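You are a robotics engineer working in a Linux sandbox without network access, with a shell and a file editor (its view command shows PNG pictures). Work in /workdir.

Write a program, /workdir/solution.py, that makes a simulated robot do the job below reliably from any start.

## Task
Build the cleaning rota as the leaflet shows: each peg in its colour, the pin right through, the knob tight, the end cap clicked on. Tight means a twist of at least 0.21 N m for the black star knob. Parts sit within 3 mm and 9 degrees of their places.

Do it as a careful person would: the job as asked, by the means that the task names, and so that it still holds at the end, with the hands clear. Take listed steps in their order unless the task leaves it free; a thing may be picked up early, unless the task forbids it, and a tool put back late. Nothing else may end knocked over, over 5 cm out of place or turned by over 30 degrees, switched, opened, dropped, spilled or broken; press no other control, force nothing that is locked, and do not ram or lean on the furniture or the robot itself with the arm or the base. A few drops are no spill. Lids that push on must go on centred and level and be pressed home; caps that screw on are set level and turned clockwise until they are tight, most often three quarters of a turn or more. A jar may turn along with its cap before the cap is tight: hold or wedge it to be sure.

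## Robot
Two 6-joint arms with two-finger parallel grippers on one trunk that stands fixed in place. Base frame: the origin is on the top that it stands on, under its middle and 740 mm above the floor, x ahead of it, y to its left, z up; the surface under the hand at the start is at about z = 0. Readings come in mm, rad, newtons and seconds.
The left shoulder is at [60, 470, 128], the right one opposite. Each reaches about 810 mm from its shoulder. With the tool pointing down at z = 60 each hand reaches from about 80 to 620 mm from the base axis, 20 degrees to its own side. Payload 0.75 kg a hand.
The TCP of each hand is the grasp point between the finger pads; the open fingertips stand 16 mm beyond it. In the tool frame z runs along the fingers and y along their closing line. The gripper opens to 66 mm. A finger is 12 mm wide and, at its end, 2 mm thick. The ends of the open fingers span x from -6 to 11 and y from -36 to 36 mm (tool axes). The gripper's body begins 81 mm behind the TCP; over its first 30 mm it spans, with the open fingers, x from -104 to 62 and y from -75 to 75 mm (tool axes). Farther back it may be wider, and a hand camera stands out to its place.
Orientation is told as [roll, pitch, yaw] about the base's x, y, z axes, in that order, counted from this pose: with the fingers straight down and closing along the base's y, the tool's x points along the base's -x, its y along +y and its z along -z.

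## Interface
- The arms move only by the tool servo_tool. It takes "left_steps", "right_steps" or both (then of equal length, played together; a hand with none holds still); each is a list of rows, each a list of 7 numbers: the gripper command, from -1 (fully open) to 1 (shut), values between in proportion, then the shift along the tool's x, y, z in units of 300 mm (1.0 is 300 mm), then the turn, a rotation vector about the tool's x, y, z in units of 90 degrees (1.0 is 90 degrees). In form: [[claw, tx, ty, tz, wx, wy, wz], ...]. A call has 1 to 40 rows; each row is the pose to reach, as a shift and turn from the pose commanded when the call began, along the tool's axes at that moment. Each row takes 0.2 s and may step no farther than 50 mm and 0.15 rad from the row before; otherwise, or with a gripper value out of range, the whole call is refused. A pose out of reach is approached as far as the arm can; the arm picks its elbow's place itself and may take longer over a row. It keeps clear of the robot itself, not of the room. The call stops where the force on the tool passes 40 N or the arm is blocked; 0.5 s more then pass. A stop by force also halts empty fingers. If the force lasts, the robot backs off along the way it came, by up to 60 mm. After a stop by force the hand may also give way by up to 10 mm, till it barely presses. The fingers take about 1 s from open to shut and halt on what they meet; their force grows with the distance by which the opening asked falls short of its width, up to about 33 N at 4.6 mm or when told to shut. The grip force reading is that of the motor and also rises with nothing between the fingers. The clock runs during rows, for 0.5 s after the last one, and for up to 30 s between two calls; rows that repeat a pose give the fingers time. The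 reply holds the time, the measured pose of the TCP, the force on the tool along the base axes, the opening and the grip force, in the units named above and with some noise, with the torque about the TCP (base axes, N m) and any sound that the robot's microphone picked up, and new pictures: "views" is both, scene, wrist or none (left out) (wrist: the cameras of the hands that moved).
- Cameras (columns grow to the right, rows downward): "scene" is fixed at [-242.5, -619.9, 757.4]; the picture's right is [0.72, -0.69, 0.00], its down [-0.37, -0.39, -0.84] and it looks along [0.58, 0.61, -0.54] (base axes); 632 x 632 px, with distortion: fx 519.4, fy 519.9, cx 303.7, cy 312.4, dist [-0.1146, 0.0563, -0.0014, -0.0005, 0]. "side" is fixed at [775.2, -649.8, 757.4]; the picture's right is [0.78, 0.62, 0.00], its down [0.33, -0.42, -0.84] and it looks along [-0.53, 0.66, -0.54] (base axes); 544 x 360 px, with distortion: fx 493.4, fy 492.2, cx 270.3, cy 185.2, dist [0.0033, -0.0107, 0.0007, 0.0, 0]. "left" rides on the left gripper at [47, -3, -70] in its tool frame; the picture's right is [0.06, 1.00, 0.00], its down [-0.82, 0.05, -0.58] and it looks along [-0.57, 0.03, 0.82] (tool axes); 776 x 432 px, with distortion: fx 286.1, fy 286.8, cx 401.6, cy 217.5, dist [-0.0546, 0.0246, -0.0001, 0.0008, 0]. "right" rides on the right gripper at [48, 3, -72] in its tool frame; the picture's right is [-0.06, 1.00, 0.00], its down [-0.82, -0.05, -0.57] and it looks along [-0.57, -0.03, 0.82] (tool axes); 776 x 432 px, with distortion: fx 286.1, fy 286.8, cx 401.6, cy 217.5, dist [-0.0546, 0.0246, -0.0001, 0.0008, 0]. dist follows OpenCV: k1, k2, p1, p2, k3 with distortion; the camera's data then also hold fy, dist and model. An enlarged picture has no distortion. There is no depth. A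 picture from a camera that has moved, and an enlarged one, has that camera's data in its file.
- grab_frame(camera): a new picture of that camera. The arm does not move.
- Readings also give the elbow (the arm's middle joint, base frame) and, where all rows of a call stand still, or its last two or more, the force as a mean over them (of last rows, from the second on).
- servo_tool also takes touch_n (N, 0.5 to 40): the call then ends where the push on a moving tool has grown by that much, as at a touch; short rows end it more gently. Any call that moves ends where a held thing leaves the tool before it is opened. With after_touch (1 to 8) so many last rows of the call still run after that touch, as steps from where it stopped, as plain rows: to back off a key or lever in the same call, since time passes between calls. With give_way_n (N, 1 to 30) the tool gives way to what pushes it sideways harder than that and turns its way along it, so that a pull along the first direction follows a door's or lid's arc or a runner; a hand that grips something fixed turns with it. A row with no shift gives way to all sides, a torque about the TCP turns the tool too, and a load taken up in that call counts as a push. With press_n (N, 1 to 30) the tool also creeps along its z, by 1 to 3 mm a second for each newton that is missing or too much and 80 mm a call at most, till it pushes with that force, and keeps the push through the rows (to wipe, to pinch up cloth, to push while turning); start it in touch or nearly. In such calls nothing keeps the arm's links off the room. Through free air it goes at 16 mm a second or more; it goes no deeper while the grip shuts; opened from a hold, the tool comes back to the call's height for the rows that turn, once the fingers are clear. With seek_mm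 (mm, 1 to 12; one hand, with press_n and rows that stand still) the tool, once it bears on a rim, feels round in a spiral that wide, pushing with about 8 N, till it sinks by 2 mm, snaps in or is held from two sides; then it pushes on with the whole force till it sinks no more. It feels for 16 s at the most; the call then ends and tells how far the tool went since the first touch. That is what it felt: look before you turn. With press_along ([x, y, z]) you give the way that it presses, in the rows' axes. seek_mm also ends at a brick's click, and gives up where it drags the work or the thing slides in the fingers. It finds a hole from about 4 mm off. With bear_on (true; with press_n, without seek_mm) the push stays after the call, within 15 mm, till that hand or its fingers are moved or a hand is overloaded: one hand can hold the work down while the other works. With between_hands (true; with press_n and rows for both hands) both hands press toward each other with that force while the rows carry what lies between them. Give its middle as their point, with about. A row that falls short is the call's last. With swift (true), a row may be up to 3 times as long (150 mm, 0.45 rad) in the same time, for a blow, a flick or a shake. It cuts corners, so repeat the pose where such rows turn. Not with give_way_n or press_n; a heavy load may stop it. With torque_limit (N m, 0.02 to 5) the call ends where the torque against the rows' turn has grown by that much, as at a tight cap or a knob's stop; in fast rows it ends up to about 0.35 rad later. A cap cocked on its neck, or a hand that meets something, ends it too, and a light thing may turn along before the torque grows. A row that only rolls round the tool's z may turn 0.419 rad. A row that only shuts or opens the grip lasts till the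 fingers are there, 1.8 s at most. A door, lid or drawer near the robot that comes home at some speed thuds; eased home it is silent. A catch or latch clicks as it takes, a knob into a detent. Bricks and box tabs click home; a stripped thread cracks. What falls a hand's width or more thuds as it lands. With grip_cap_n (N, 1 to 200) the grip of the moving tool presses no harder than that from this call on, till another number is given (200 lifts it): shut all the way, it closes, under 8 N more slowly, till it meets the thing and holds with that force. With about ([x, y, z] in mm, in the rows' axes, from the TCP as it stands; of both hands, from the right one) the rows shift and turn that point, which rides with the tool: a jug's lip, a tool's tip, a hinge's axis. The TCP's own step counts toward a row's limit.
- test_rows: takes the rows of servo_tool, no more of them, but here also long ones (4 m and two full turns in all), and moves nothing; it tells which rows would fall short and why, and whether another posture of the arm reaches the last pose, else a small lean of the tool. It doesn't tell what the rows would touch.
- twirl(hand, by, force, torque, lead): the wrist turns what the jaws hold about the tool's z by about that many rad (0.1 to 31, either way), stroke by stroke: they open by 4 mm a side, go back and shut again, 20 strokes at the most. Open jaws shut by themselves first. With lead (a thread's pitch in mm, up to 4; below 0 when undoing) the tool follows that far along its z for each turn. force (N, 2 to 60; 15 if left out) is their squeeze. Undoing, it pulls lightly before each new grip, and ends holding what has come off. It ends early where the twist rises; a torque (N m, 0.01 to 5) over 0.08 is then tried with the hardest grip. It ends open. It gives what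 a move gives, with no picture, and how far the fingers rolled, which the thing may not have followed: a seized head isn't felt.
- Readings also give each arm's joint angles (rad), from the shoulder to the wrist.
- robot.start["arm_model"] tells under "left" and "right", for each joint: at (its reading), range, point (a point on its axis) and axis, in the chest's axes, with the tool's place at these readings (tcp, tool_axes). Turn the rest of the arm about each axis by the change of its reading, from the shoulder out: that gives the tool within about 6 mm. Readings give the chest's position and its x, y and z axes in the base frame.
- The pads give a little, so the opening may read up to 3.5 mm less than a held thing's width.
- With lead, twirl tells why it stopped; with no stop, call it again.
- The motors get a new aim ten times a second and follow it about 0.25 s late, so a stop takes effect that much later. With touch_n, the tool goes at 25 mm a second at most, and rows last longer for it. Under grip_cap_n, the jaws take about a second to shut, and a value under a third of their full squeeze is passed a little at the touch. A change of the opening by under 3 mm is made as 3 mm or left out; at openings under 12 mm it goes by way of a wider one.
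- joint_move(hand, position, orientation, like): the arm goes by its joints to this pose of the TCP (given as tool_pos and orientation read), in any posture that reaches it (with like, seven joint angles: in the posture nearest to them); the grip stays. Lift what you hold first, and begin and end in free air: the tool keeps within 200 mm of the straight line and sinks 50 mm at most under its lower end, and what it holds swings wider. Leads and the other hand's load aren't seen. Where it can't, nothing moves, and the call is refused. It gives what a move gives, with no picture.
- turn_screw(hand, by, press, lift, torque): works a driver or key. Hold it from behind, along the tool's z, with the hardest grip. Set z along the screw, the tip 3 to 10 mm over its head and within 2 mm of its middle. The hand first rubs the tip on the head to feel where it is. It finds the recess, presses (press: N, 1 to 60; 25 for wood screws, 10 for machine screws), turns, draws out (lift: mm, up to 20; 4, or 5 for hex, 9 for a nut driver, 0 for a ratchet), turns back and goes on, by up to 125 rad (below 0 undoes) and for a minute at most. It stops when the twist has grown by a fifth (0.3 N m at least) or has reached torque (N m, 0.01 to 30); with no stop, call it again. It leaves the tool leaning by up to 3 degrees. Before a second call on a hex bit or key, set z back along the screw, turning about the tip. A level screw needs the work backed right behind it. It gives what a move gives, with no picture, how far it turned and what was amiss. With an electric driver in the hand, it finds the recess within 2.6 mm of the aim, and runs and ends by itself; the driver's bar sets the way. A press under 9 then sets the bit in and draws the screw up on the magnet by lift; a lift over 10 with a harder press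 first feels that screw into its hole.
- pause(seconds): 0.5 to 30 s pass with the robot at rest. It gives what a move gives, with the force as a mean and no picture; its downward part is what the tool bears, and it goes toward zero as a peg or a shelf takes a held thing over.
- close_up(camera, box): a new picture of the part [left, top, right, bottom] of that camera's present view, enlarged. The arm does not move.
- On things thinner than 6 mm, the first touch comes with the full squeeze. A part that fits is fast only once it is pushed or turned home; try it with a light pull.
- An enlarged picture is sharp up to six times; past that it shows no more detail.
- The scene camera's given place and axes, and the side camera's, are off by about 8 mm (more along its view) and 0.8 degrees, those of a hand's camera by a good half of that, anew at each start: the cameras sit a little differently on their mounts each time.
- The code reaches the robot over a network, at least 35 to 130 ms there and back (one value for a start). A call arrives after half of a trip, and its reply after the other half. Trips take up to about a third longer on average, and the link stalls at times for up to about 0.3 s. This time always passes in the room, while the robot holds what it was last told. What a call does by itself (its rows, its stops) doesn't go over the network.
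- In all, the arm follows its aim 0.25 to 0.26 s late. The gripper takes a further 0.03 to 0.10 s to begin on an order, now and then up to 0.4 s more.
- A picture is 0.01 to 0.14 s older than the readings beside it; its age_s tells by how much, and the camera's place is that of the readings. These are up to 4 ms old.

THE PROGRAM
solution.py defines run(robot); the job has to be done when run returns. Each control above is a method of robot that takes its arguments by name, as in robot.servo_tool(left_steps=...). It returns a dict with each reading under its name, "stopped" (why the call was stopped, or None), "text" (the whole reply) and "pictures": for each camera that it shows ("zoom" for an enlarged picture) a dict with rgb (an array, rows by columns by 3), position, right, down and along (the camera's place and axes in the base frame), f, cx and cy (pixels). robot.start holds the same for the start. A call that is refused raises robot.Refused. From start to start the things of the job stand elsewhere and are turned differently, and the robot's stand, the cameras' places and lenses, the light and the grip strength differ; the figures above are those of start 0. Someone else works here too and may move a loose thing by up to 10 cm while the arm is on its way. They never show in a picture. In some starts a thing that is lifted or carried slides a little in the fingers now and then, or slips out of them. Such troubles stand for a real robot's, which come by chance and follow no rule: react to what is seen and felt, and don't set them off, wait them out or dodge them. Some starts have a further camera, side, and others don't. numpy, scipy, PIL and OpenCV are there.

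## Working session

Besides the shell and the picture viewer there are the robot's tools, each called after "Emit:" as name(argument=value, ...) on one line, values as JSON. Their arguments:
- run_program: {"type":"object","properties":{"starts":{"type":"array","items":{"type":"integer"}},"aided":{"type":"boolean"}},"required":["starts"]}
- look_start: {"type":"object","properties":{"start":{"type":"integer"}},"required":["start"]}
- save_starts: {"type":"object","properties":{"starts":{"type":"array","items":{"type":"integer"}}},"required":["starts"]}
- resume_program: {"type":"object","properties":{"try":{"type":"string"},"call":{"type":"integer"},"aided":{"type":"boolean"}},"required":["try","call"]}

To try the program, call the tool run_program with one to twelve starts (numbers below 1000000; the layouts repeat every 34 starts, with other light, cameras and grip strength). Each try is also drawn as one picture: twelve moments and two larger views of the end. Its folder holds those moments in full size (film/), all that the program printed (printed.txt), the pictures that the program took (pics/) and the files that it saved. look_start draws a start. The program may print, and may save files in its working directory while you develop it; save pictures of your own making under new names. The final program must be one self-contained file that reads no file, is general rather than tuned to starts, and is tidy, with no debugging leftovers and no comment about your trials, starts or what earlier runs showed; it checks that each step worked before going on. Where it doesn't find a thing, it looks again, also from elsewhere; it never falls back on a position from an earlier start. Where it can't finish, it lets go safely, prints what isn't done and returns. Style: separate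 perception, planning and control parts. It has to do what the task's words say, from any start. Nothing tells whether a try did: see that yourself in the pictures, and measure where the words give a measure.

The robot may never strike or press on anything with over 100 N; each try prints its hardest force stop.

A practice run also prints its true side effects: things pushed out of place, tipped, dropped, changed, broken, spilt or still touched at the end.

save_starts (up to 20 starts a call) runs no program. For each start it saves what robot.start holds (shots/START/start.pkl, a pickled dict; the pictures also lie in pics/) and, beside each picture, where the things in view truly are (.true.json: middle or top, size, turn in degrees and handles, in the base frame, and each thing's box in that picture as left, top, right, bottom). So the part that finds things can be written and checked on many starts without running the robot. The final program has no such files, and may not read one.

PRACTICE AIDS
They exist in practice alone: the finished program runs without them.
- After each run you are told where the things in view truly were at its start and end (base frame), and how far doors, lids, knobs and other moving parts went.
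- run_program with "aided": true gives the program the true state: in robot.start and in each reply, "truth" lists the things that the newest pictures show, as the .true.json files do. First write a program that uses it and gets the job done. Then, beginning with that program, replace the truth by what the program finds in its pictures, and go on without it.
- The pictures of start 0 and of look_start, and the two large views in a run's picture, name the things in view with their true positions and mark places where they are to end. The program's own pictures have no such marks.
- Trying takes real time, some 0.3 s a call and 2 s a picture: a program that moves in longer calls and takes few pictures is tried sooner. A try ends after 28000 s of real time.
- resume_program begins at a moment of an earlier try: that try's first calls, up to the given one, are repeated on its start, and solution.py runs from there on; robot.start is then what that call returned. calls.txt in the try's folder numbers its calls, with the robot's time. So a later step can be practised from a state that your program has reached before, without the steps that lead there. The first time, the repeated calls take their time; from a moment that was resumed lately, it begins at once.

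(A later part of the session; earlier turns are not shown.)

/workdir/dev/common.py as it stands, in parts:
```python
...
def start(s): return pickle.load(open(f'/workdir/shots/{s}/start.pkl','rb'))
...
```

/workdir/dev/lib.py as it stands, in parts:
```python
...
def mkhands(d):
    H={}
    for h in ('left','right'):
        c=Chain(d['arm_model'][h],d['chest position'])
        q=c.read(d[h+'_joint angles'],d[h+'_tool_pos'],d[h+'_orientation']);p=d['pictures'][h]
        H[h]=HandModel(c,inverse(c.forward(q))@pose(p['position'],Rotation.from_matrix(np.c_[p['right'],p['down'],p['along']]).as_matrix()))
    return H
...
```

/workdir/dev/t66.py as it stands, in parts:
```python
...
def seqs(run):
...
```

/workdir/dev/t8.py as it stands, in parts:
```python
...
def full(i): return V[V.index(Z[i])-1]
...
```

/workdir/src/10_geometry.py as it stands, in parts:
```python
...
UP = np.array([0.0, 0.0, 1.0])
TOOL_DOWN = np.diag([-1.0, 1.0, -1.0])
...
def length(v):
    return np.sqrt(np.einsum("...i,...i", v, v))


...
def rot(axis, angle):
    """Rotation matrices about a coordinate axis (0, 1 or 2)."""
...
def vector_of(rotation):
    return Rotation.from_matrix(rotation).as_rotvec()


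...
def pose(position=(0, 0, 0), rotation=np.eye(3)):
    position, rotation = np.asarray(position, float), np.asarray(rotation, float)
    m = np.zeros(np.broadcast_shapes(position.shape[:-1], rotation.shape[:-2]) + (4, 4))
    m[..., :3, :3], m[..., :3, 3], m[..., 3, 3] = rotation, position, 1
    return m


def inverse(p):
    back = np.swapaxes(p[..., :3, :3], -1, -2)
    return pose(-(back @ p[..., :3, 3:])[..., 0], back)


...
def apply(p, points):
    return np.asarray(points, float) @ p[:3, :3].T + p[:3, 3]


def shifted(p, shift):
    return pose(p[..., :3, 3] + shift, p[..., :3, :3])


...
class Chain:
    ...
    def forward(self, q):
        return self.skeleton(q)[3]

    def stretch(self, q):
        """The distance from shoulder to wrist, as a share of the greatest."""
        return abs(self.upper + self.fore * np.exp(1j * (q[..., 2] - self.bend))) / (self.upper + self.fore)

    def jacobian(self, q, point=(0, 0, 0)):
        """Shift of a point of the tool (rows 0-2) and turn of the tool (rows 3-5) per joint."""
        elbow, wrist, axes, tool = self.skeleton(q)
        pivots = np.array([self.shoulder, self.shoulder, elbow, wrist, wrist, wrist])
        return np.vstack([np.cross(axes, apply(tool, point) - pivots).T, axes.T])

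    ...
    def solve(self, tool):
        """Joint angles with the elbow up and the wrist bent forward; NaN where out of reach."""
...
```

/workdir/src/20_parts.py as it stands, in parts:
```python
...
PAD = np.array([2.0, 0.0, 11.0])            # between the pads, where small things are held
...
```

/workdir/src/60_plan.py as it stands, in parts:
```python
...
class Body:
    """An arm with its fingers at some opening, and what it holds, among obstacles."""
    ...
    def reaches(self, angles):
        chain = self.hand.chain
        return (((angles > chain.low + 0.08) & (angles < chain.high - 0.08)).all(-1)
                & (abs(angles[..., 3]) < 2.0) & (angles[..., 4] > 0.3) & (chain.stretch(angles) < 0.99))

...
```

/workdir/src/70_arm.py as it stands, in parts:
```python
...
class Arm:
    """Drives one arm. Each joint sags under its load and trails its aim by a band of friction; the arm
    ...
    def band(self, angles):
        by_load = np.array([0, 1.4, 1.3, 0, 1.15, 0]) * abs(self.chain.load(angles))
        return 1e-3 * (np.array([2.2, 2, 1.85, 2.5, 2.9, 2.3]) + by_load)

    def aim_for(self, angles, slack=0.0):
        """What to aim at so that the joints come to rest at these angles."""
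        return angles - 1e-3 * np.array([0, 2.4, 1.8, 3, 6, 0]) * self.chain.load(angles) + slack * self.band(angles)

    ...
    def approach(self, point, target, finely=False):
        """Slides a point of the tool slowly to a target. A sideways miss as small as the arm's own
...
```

```bash
cd /workdir/dev && python3 t66.py 030_start1:13 030_start2:7:8 030_start12:16 030_start4:10
```

```text
030_start1 purple peg band [  2.2   6.2   6.7   2.5   3.0   2.3]
469 1.0 dq [  0.0   0.0   0.0   0.0   0.0   0.0] trail [ -4.4   6.0  -2.1   5.0   2.1 -10.3]
470 0.8 dq [ -3.5   5.5   0.0   5.0 -10.3 -14.1] trail [ -5.3   8.2  -1.5   4.8  -4.6  -6.4]
471 0.7 dq [ -0.9  10.7   0.0  -0.6 -14.4  -1.9] trail [ -5.9   7.9   1.6   4.9  -3.5  -5.0] 22 -1.34 0.20 -0.69 4.5
474 1.2 dq [  0.0   6.7   4.1   0.6 -13.6   0.3] trail [ -1.1   4.2   7.2   3.8  -2.2   0.6] 20 -2.25 0.30 -0.63 4.4
475 0.8 dq [  0.0   0.1   9.8  -0.4  -2.9   2.2] trail [ -0.9   0.1   5.7   4.0  -3.8  -1.0] 18.5 0.92 0.06 0.38 2.5
476 0.8 dq [ -0.5   0.0   3.1  -0.2  -8.0   0.0] trail [ -0.1   5.6   4.7   3.9  -3.3  -0.1] 17.2 0.27 0.26 -0.10 4.1
477 0.8 dq [  0.6   5.6   1.8  -0.1  -8.2   1.6] trail [ -0.4   6.1   7.3   3.5  -5.5  -0.6] 14.8 -0.48 0.19 -0.77 4.3
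478 0.7 dq [ -0.3   6.6   7.7   0.2 -15.6   0.3] trail [ -2.0   5.0   6.8   2.7  -2.7  -1.7] 12.5 -0.48 0.19 0.40 4.8
479 0.8 dq [  0.2   1.5   3.8  -0.1  -5.4   0.8] trail [ -0.1   5.2   6.6   2.6  -2.5   0.1] 10.8 -0.09 0.11 0.01 4.9
480 0.8 dq [  0.1   3.7   1.5   0.1  -4.8   0.1] trail [ -4.8   5.2   8.5   2.2  -5.1  -4.1] 9.1 -0.28 0.09 -0.47 5.1
481 0.8 dq [  0.4   2.2   7.1  -0.0 -11.1  -0.4] trail [ -5.5   7.5   6.0   1.8  -3.0  -3.2] 7.4 0.17 -0.05 0.11 4.6
482 0.8 dq [ -0.3   4.8   1.3  -0.2  -4.7   0.0] trail [ -5.5   6.7   7.4   1.6  -5.1  -3.0] 5.7 0.07 0.04 -0.17 3.8
483 0.8 dq [ -0.4   5.8   4.6  -0.2  -9.7   0.1] trail [ -5.5   5.4   6.2   1.4  -3.3  -2.8] 4.0 0.24 0.15 0.60 4.7
484 0.8 dq [  0.1   1.1   1.8  -0.2  -2.2   4.1] trail [ -1.1   7.6   5.9   1.4  -5.6  -1.9] 2.3 0.60 0.11 -0.39 4.7
485 0.7 dq [ -0.3   5.7   1.0   0.1  -7.6   0.0] trail [ -0.5   8.2   6.7   0.8  -6.2  -1.0] 0.8 -0.17 0.22 -0.33 5.5
030_start2 red peg band [  2.2  16.9   7.9   2.5   3.5   2.3]
315 1.0 dq [  0.0   0.0   0.0   0.0   0.0   0.0] trail [ -2.0  19.2  -8.6   3.3   7.1  -5.7]
316 0.8 dq [ -1.9  -0.5 -14.2   3.7  -0.2 -11.8] trail [ -2.1 -19.0   1.3   4.6  -9.3  -2.2]
317 0.8 dq [  0.0 -22.8  59.7   3.1 -48.9  -5.5] trail [  3.1 -18.7  11.9   3.7  -8.6  -1.2] 22 0.54 1.54 1.42 -1.0
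320 1.2 dq [  0.9  -2.2   9.5   1.5 -17.6  -1.8] trail [  2.7  -7.3   8.8   3.8  -6.3  -2.3] 20 0.27 0.13 -0.07 0.1
321 0.8 dq [  0.1  -1.2   7.4   3.7  -7.0  -8.3] trail [ -2.7  -4.6   8.1   4.0  -6.4  -2.0] 18.5 0.82 -0.08 -0.22 1.4
322 0.7 dq [ -2.3   0.2   2.1   2.0  -7.0  -5.1] trail [ -1.6  -3.0  12.6   3.8  -7.5  -0.2] 17.2 -0.87 -0.24 -1.26 2.5
323 0.8 dq [  1.5  -0.1   8.8  -0.1  -5.9   1.2] trail [  2.3  -5.9   9.6   1.1  -5.3   4.3] 16.5 0.31 0.07 0.87 0.8
324 0.8 dq [  0.4  -0.7   4.8  -0.0  -2.9   0.7] trail [  0.4  -4.2   8.3   2.6  -6.6   0.8] 14.8 0.76 0.37 0.35 1.3
325 0.7 dq [  0.2   0.4   7.6   1.9 -13.4  -4.0] trail [ -3.4  -0.6   9.8   4.5  -5.3  -2.5] 12.5 0.32 -0.52 0.01 3.1
326 0.8 dq [ -1.3  -0.4   8.7   1.9  -7.1  -3.2] trail [ -2.9  -0.5   7.0   3.8  -3.6  -1.5] 10.8 0.04 0.32 0.73 1.6
327 0.8 dq [  0.1  -0.1   1.1  -0.4  -3.8   0.0] trail [  1.8  -0.1   9.9   2.0  -4.9   3.1] 9.1 -0.37 -0.07 -0.97 1.3
328 0.8 dq [  0.0  -0.0  12.5  -0.1  -9.9  -0.0] trail [  2.4   0.3   7.1   3.1  -5.1   1.4] 7.4 -0.02 0.94 1.32 1.9
329 0.7 dq [  1.4   0.9  -0.4   0.3  -6.1   0.3] trail [  1.9  18.5  -7.5   2.9  -3.3   1.1] 5.7 -0.01 -0.60 -0.51 1.0
330 0.8 dq [ -1.0   3.4   6.0   3.2  -5.5  -5.3] trail [ -2.4   0.5   8.6   3.9  -4.0  -1.7] 4.0 0.12 0.08 1.78 2.4
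331 0.8 dq [ -0.1  -0.6  -2.3   0.3   0.0   0.0] trail [ -2.4   9.9  -5.6   2.5   3.5   0.1] 2.3 -0.24 -0.46 -1.20 -1.4
332 0.8 dq [ -1.3   0.7  10.4   2.2  -6.5  -4.0] trail [ -1.2  -0.0   9.3   2.7  -6.0   0.1] 0.8 -0.04 0.99 1.22 2.0
030_start2 blue peg band [  2.2  12.0   7.0   2.5   3.1   2.3]
367 1.1 dq [  0.0   0.0   0.0   0.0   0.0   0.0] trail [ -2.4  13.6  -6.4   0.5   2.7  -5.5]
368 0.7 dq [ -3.4   6.1 -23.6   0.5  -5.5  -2.2] trail [ -4.6   9.8  -2.6   3.5  -9.1  -8.7]
369 0.8 dq [ -1.5  -0.4  21.1   3.8 -14.0  -3.4] trail [  2.4 -13.2  10.6  -0.6  -6.2   0.5] 22 0.01 0.51 -0.03 -1.8
372 1.2 dq [  0.3  -0.6   9.7  -0.2 -12.5   0.2] trail [  2.2  -9.4   8.7  -0.5  -4.7   0.4] 20 0.04 -0.04 0.15 -0.6
373 0.8 dq [ -0.3  -0.0   1.7   0.2  -5.0  -0.1] trail [  2.3  -7.0  12.2  -0.8  -7.2   0.5] 18.5 -0.24 0.50 -0.91 0.5
374 0.7 dq [  0.1  -0.7  14.2   0.1 -12.3   0.1] trail [  2.4  -4.2   6.3  -0.9  -5.4   0.8] 17.2 0.84 -1.31 1.39 0.4
375 0.8 dq [  0.1   2.1  -7.0  -0.3  -0.8   0.1] trail [  2.3  10.7  -5.0  -0.5  -3.2   0.6] 16.5 -0.49 0.81 -0.34 0.0
030_start12 green peg band [  2.2   7.9   6.0   2.5   3.4   2.3]
746 1.2 dq [  0.0   0.0   0.0   0.0   0.0   0.0] trail [  0.6   7.7  -7.7   5.3  -1.2  -5.3]
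747 0.8 dq [  2.1  13.7 -11.0 -11.0   4.9  21.4] trail [ -0.9   6.6  -5.4 -13.5  -3.4   7.6]
748 0.9 dq [ -0.8   5.1   7.0 -41.9   0.1  46.9] trail [ -6.0   7.8   9.6 -17.5  -3.9  11.0] 22 -0.81 0.02 -1.02 4.2
751 1.3 dq [  4.7   8.3   6.8 -22.7   6.0  30.5] trail [ -0.6   7.5   4.9  -0.0  -2.2  -3.6] 20 -0.70 -1.30 0.18 4.3
752 0.8 dq [ -4.9   4.7   2.4 -17.2  -0.6  15.7] trail [ -4.8   8.0   5.4  -2.7  -5.9  -3.8] 18.5 -0.04 -0.10 -0.07 4.4
753 0.8 dq [ -1.3   4.8   0.4  -8.5   0.2   7.4] trail [ -4.1   7.6   6.4  -2.8  -5.5  -1.3] 17.2 -0.03 0.27 -0.14 4.6
754 0.9 dq [ -0.7   8.2   3.4 -16.2   0.1  20.5] trail [ -4.1   7.2   5.6  -2.0  -4.1  -3.7] 14.8 0.22 -0.02 0.32 3.5
755 0.8 dq [ -1.5   5.3   0.2  -9.9  -0.0   9.3] trail [ -3.3   8.4   6.9  -4.0  -3.0   0.8] 12.5 0.09 0.40 -0.66 4.6
756 0.8 dq [  1.0   8.6   2.7  -9.2   3.1  17.1] trail [  2.6   8.8   4.6  -1.0  -0.1  -1.9] 10.8 0.69 -0.05 0.54 4.7
757 0.8 dq [  1.8   5.8  -3.2  10.1   0.0 -12.0] trail [  2.4   8.8  -9.5   6.4  -1.5  -9.9] 9.1 0.72 -0.47 0.68 1.4
758 0.8 dq [  0.4   6.4  -4.0  -1.2   0.6  -0.2] trail [ -2.8   7.8  -7.8  -1.4  -4.3  -3.4] 7.4 -0.28 -0.02 -0.02 2.9
759 0.8 dq [ -0.6   4.3   7.8 -35.0   0.7  43.0] trail [ -5.2   7.8   4.8  -3.4  -1.3  -4.0] 5.7 -0.89 -0.52 -0.30 4.6
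760 0.9 dq [ -1.6   6.4   1.8 -13.7   1.1  13.0] trail [ -6.9   7.2   6.4  -5.6  -2.0  -0.8] 4.0 -0.66 -0.20 -0.20 5.1
761 0.8 dq [ -3.7   3.9   3.1 -14.9  -0.1  13.5] trail [ -5.0   9.0   6.3  -4.3  -0.6   0.6] 2.3 0.10 0.36 -0.52 4.8
762 0.8 dq [  0.2   6.8  -1.5  10.7   2.0  -8.5] trail [  1.7   9.8  -8.3   3.6  -1.0  -6.9] 0.8 1.51 0.32 0.45 1.8
030_start4 red peg band [  2.2  12.8   7.2   2.5   3.1   2.3]
331 1.1 dq [  0.0   0.0   0.0   0.0   0.0   0.0] trail [ -3.8  13.2   8.2   3.4  -4.9  -1.0]
332 0.8 dq [ -5.2   1.1  10.4   0.3 -19.3   4.3] trail [ -2.4  12.2   6.0   3.8  -4.0   2.0]
333 0.8 dq [ -0.1   9.9 -14.3   2.7  12.8  -0.4] trail [  3.5  12.3  -5.5   2.9  -0.0   2.6] 22 0.09 0.67 -0.75 -0.7
336 1.2 dq [  1.7   0.2  10.8   0.2 -14.6   1.6] trail [ -4.3   7.1   9.4   0.0  -7.0   2.0] 20 -0.58 -0.64 0.25 2.7
337 0.8 dq [ -3.1   0.4   4.9   0.6  -8.4   0.0] trail [ -3.4   9.0   9.1  -1.6  -5.8   2.2] 18.5 0.09 0.24 0.29 4.4
338 0.8 dq [  0.3   0.2   2.6  -0.3  -3.7   1.2] trail [ -3.8  10.6  10.2  -2.3  -7.4   2.8] 17.2 0.01 0.10 -0.21 4.1
339 0.8 dq [ -1.3   3.0   4.3  -2.1  -8.6   3.9] trail [ -2.7  11.3  10.8  -1.7  -7.0   1.8] 14.8 0.35 0.86 -0.18 5.4
340 0.8 dq [  2.1   3.5   2.3  -2.1  -3.7   8.6] trail [  1.8  11.0  12.4  -2.0  -8.2   2.6] 12.5 -0.04 0.29 -0.31 3.6
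341 0.9 dq [  0.6   1.5   4.7  -1.1  -7.2   2.3] trail [  1.5  11.8  11.2  -2.1  -6.5   2.7] 10.8 -0.18 0.04 -0.09 3.7
342 0.8 dq [ -0.3   1.4   5.0  -0.6  -7.3  -0.5] trail [ -2.6  12.0  10.1  -1.9  -5.7   0.8] 9.1 0.01 -0.06 0.19 4.1
343 0.8 dq [  0.1   1.2   4.3  -1.3  -2.8   2.1] trail [ -0.2  13.3   7.4  -1.8  -6.0   2.7] 7.4 0.82 -0.57 0.23 4.8
344 0.8 dq [  0.4  11.9 -12.9   0.3   8.8   0.5] trail [  2.2  11.8  -5.6   0.6   0.8  -0.6] 5.7 -0.20 0.34 0.44 -1.0
345 0.8 dq [ -0.1   0.2   1.7  -0.1  -3.4   0.2] trail [ -2.3   4.1  11.5  -0.9  -7.8  -1.5] 4.0 -0.33 0.43 -0.71 3.0
346 0.8 dq [ -0.3   0.1  12.8  -1.9 -13.8   0.5] trail [ -2.3   7.2   7.8  -1.5  -5.9   2.3] 2.3 0.75 -0.37 1.11 2.8
347 0.8 dq [  1.2   4.6  -8.8   0.3   8.5   0.3] trail [  1.9  12.8  -5.8  -0.1  -1.2   3.0] 0.8 -0.04 -0.17 -0.67 -0.4
```

```bash
cd /workdir/dev && cat > t67.py <<'E'
from t66 import *
np.set_printoptions(precision=2,suppress=True,linewidth=170,formatter={'float':lambda x:'%5.2f'%x})
R=[];B=[[] for _ in range(6)];W=[]
for run in (1,2,4,12,27):
    for nm,c,s in seqs(f'030_start{run}'):
        A=Arm.__new__(Arm);A.chain=c
        q=np.array([x[2] for x in s]);aim=np.array([x[1] for x in s]);tr=(aim-A.aim_for(q))[1:];dq=np.diff(q,axis=0);J=c.jacobian(q[-1]);Z=rot(2,q[-1,0]);band=A.band(q[-1]);r=length((c.forward(q[0])[:3,3]-c.shoulder)[:2])
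        da=np.diff(aim,axis=0)
        for j in range(6):
            up,dn=(dq[:,j]>1.2e-3)&(dq[:,j]<.015),(dq[:,j]<-1.2e-3)&(dq[:,j]>-.015)
            if up.any() and dn.any(): B[j].append((run,(tr[up,j].mean()+tr[dn,j].mean())*500,(tr[up,j].mean()-tr[dn,j].mean())*500-band[j]*1e3))
        ok=(dq[:,1]>1e-3)&(dq[:,2]>1e-3)&(dq[:,4]<-1e-3)&(abs(dq).max(1)<.02)
        if ok.sum()>=5 and abs(q[-1,3])<.3:
            d=tr[ok]-tr[ok].mean(0);d[:,[0,3,5]]=0;x=d@J.T;k=np.sqrt(ok.sum()/(ok.sum()-1));cm=(da[ok]-da[ok].mean(0))@J.T
            R+=list(np.c_[np.full(ok.sum(),r),k*(x[:,:3]@Z)[:,[0,2]],k*1e3*(x[:,3:]@Z)[:,1],k*d[:,[1,2,4]]*1e3,(cm[:,:3]@Z)[:,[0,2]]])
R=np.array(R)
for lo,hi in((0,330),(330,480),(480,700)):
    m=(R[:,0]>lo)&(R[:,0]<hi);print(lo,m.sum(),'radial,z,pitch | joints',R[m,1:7].std(0))
print(np.corrcoef(R[:,[1,2,3,7,8]].T))
for j in range(6):
    b=np.array(B[j]);print(j,len(b),'sag mean/sd %.1f %.1f band err %.1f %.1f'%(b[:,1].mean(),b[:,1].std(),b[:,2].mean(),b[:,2].std()),'by run',*['%.1f/%.1f'%tuple(b[b[:,0]==r,1:].mean(0)) for r in np.unique(b[:,0])])
E
python3 t67.py
```

```text
0 88 radial,z,pitch | joints [ 0.27  0.26  0.98  1.16  1.01  1.16]
330 25 radial,z,pitch | joints [ 0.30  0.63  1.55  1.78  1.10  0.84]
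480 0 radial,z,pitch | joints [  nan   nan   nan   nan   nan   nan]
[[ 1.00  0.12 -0.32  0.09  0.12]
 [ 0.12  1.00 -0.58 -0.53 -0.06]
 [-0.32 -0.58  1.00  0.44  0.10]
 [ 0.09 -0.53  0.44  1.00  0.57]
 [ 0.12 -0.06  0.10  0.57  1.00]]
0 53 sag mean/sd -0.2 1.2 band err 0.2 0.7 by run -0.3/0.5 -0.2/0.2 -0.3/-0.4 -0.6/0.2 0.1/0.8
1 13 sag mean/sd 1.4 2.6 band err -1.9 3.8 by run 1.3/0.4 0.9/-4.9 0.8/-0.7 2.3/-2.0 2.1/-0.5
2 42 sag mean/sd 0.6 1.8 band err 0.4 1.2 by run -1.0/0.8 1.1/-0.1 0.8/0.2 1.1/0.3 -0.0/1.5
3 12 sag mean/sd 1.0 3.4 band err -0.5 1.4 by run -2.6/-2.5 1.7/-1.0 -1.4/-0.1 3.4/0.9 3.4/-1.9
4 17 sag mean/sd -1.2 2.1 band err 0.5 0.7 by run -2.2/0.1 -1.0/0.6 -0.6/0.8 -2.9/0.3 -0.7/0.4
5 42 sag mean/sd -0.7 3.0 band err -0.1 1.0 by run 1.2/-0.7 -1.2/0.3 -2.5/0.7 -2.4/-0.2 -0.2/-0.1
numpy/_core/_methods.py:222: RuntimeWarning: Degrees of freedom <= 0 for slice
  ret = _var(a, axis=axis, dtype=dtype, out=out, ddof=ddof,
numpy/_core/_methods.py:180: RuntimeWarning: invalid value encountered in divide
  arrmean = um.true_divide(arrmean, div, out=arrmean,
numpy/_core/_methods.py:211: RuntimeWarning: invalid value encountered in divide
  ret = um.true_divide(
```

```bash
cd /workdir/dev && cat > t68.py <<'E'
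from lib import *
import warnings;warnings.simplefilter('ignore')
H=mkhands(start(0))['left'];c=H.chain
class Sim(Arm):
    def __init__(s,rng,q):
        s.chain=c;s.hand=H;s.rng=rng;s.se=rng.normal(size=6)*[1.2,2.5,1.8,3,2,3]*1e-3;s.be=rng.normal(size=6).clip(-1.3,2)*[.6,1.5,1.1,1,.7,.9]*1e-3
        s.q=q+rng.normal(size=6)*[2,3,3,5,4,5]*1e-3;s.angles=s.q.copy();s.slack=np.sign(np.linalg.solve(c.jacobian(q),[0,0,-1,0,0,0]));s.aim=s.aim_for(s.q,s.slack);s.lags=[]
    def glide(s,aim):
        Ji=np.linalg.inv(c.jacobian(s.q));a=aim+Ji@(s.rng.normal(size=6)*[.3,.3,.3,7e-4,7e-4,7e-4]);a=a-(s.aim_for(s.q)-s.q)-s.se;b=s.band(s.q)+s.be
        s.q=np.clip(s.q,a-b,a+b);s.q+=.04*(a-s.q)*(abs(a-s.q)<b*.99);s.angles=s.q+Ji@(s.rng.normal(size=6)*[.06,.06,.06,4e-4,4e-4,4e-4]);s.aim,s.slack=aim,np.clip(s.slack+(aim-s.aim)/s.band(aim),-1,1)
    def old(s,point,goal,k):
        if k==0: s.glide(s.aim_for(H.solve(goal),s.slack));return
        if k==1: m=H.solve(goal)-s.angles;s.glide(s.aim+m+(np.sign(m)-s.slack)*s.band(s.angles));return
        s.approach(point,apply(goal,point),True)
    def bias(s,way,P):
        if not s.lags: return np.zeros(6),np.zeros(6)
        d,r=np.array(s.lags).transpose(1,0,2);w=abs(d)*(1+P['opp']+(1-P['opp'])*d*way)/2*P['dec']**np.arange(len(d))[::-1,None]
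        return (w*r).sum(0)/(w.sum(0)+P['eps']),w.sum(0)
    def go(s,move,P,idle=0):
        q=s.angles;way=np.where(move!=0,np.sign(move),idle);s.glide(s.aim_for(q+move,way)+s.bias(way,P)[0]);dq=s.angles-q
        d=np.where(abs(dq)>1.2e-3,np.sign(dq),0);d=np.where(move!=0,way,d*P['idlelearn']);s.lags.append((d,s.aim-s.aim_for(s.angles,d)))
    def ik(s,point,goal,k,P):
        m=H.solve(goal)-s.angles;J=c.jacobian(s.angles,point)*np.array([1,1,P['z'],P['t'],P['t'],P['t']/3])[:,None]
        s.go(m*(abs(m)*length(J.T)>P['th']),P)
    def lsq(s,point,goal,k,P):
        J=c.jacobian(s.angles,point)*np.array([1,1,P['z'],P['t'],P['t'],P['t']/3])[:,None];miss=J@(H.solve(goal)-s.angles)
        sets=np.array(list(np.ndindex(*[2]*6)));moves=sets*(np.linalg.pinv(J*sets[:,None])@miss)
        var=np.array([P['n']**2+P['u']**2/(1+P['k']*s.bias(np.full(6,w),P)[1]) for w in(-1,1)])*1e-6*length(J.T)**2
        cost=length(miss-moves@J.T)**2+(moves<0)@var[0]+(moves>0)@var[1];s.go(moves[cost.argmin()],P)
def trial(f,N=150):
    E=[];rng=np.random.default_rng(1)
    while len(E)<N:
        r=rng.uniform(200,630);pit=np.radians(rng.choice([0,15,-15,28,-28,53]));R=rot(2,rng.uniform(-3,3))@TOOL_DOWN@rot(1,pit);foot=c.shoulder*[1,1,0]+[r,0,22]
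        tool=pose(foot+27*UP-R@PAD,R);point=apply(inverse(tool),foot);q=H.solve(shifted(tool,33*UP))
        if not Body(H,30,[]).reaches(H.solve(tool)) or abs(q[3])>1.2 or c.stretch(q)>.96: continue
        s=Sim(np.random.default_rng(len(E)),q);e=[]
        for k,h in enumerate([29,24.5,22,20,18.5,17.2,14.8,12.5,10.8,9.1,7.4,5.7,4,2.3,.8]):
            g=shifted(tool,h*UP);f(s,point,g,k);T=c.forward(s.q);d=apply(T,point)-apply(g,point);e.append([*d,length(d[:2]),57*length(vector_of(T[:3,:3]@R.T)[:2])])
        E.append(e)
    E=np.array(E)[:,5:];return 'rad %.2f tan %.2f z %.2f lat %.2f tilt %.2f'%tuple(np.sqrt((E**2).mean((0,1))))+' >0.9: %.3f'%(E[...,3]>.9).mean()
P0=dict(opp=.3,dec=.85,eps=.15,z=.3,t=20,th=.3,n=.5,u=2,k=3,idlelearn=1)
if __name__=='__main__':
    print('old',trial(Sim.old))
    for fn,var in ((Sim.ik,[{},dict(th=.15),dict(th=.5)]),(Sim.lsq,[{},dict(n=.2),dict(n=.8),dict(u=0),dict(z=.5),dict(t=10),dict(t=40),dict(dec=1),dict(idlelearn=0),dict(opp=.6)])):
        for v in var: print(fn.__name__,v,trial(lambda s,*a:fn(s,*a,{**P0,**v})))
E
time python3 t68.py
```

```text
old rad 0.59 tan 0.43 z 0.69 lat 0.73 tilt 0.43 >0.9: 0.201
ik {} rad 0.36 tan 0.28 z 0.50 lat 0.45 tilt 0.23 >0.9: 0.035
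ik {'th': 0.15} rad 0.34 tan 0.23 z 0.43 lat 0.41 tilt 0.13 >0.9: 0.025
ik {'th': 0.5} rad 0.43 tan 0.39 z 0.71 lat 0.58 tilt 0.35 >0.9: 0.071
lsq {} rad 0.50 tan 0.22 z 0.67 lat 0.55 tilt 1.03 >0.9: 0.067
lsq {'n': 0.2} rad 0.50 tan 0.21 z 0.66 lat 0.54 tilt 0.97 >0.9: 0.066
lsq {'n': 0.8} rad 0.49 tan 0.23 z 0.67 lat 0.55 tilt 1.12 >0.9: 0.067
lsq {'u': 0} rad 0.43 tan 0.20 z 0.61 lat 0.47 tilt 0.33 >0.9: 0.061
lsq {'z': 0.5} rad 0.50 tan 0.22 z 0.64 lat 0.55 tilt 1.09 >0.9: 0.068
lsq {'t': 10} rad 0.39 tan 0.26 z 0.53 lat 0.47 tilt 1.97 >0.9: 0.047
lsq {'t': 40} rad 0.46 tan 0.21 z 0.68 lat 0.51 tilt 0.40 >0.9: 0.053
lsq {'dec': 1} rad 0.51 tan 0.22 z 0.67 lat 0.56 tilt 0.97 >0.9: 0.070
lsq {'idlelearn': 0} rad 0.40 tan 0.25 z 0.56 lat 0.47 tilt 1.21 >0.9: 0.053
lsq {'opp': 0.6} rad 0.50 tan 0.22 z 0.67 lat 0.55 tilt 1.00 >0.9: 0.068
real	1m4.762s
user	1m2.817s
sys	0m0.128s
```

```bash
cd /workdir/dev && cat > t69.py <<'E'
from t68 import *
def simple(s,point,goal,k,P):
    if k==0: s.b=np.zeros(6);s.n=np.zeros(6)
    g=H.solve(goal);m=g-s.angles;way=np.sign(m)*(abs(m)>P['th']*1e-3)
    if P.get('soft'): way=np.clip(m/(P['soft']*1e-3),-1,1)
    s.glide(s.aim_for(g,way)+s.b);u=abs(way)>.99;s.n+=u
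    s.b+=u*(g-s.angles)*np.maximum(1/np.maximum(s.n,1),P['g'])
for v in (dict(th=.15,idlelearn=0),dict(th=.05,idlelearn=0)): print('ik',v,trial(lambda s,*a:Sim.ik(s,*a,{**P0,**v})))
for v in (dict(th=.4,g=.3),dict(th=.8,g=.3),dict(th=0,g=.3),dict(th=.4,g=.15),dict(th=.4,g=.5),dict(th=0,soft=.7,g=.3),dict(th=0,soft=1.5,g=.3)): print('simple',v,trial(lambda s,*a:simple(s,*a,v)))
def plain(s,point,goal,k,P):
    if k==0: s.b=np.zeros(6)
    g=H.solve(goal);way=np.clip((g-s.angles)/(P['soft']*1e-3),-1,1)
    s.glide(s.aim_for(g,way)+s.b);s.b+=(g-s.angles)*max(P['c']/(k+P['c']),P['g'])
for v in (dict(soft=.7,g=.3,c=1),dict(soft=.7,g=.2,c=2),dict(soft=.3,g=.2,c=2),dict(soft=.7,g=.5,c=1)): print('plain',v,trial(lambda s,*a:plain(s,*a,v)))
E
python3 t69.py
```

```text
ik {'th': 0.15, 'idlelearn': 0} rad 0.34 tan 0.24 z 0.43 lat 0.41 tilt 0.13 >0.9: 0.025
ik {'th': 0.05, 'idlelearn': 0} rad 0.34 tan 0.26 z 0.41 lat 0.43 tilt 0.08 >0.9: 0.029
simple {'th': 0.4, 'g': 0.3} rad 0.36 tan 0.27 z 0.44 lat 0.45 tilt 0.09 >0.9: 0.038
simple {'th': 0.8, 'g': 0.3} rad 0.35 tan 0.24 z 0.45 lat 0.42 tilt 0.08 >0.9: 0.027
simple {'th': 0, 'g': 0.3} rad 0.36 tan 0.34 z 0.45 lat 0.50 tilt 0.09 >0.9: 0.059
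simple {'th': 0.4, 'g': 0.15} rad 0.34 tan 0.25 z 0.43 lat 0.42 tilt 0.08 >0.9: 0.032
simple {'th': 0.4, 'g': 0.5} rad 0.39 tan 0.31 z 0.49 lat 0.50 tilt 0.09 >0.9: 0.051
simple {'th': 0, 'soft': 0.7, 'g': 0.3} rad 0.35 tan 0.24 z 0.44 lat 0.42 tilt 0.08 >0.9: 0.031
simple {'th': 0, 'soft': 1.5, 'g': 0.3} rad 0.35 tan 0.22 z 0.45 lat 0.42 tilt 0.08 >0.9: 0.023
plain {'soft': 0.7, 'g': 0.3, 'c': 1} rad 0.34 tan 0.25 z 0.44 lat 0.42 tilt 0.08 >0.9: 0.027
plain {'soft': 0.7, 'g': 0.2, 'c': 2} rad 0.34 tan 0.24 z 0.43 lat 0.41 tilt 0.08 >0.9: 0.027
plain {'soft': 0.3, 'g': 0.2, 'c': 2} rad 0.35 tan 0.30 z 0.43 lat 0.46 tilt 0.08 >0.9: 0.040
plain {'soft': 0.7, 'g': 0.5, 'c': 1} rad 0.37 tan 0.28 z 0.48 lat 0.46 tilt 0.09 >0.9: 0.041
```

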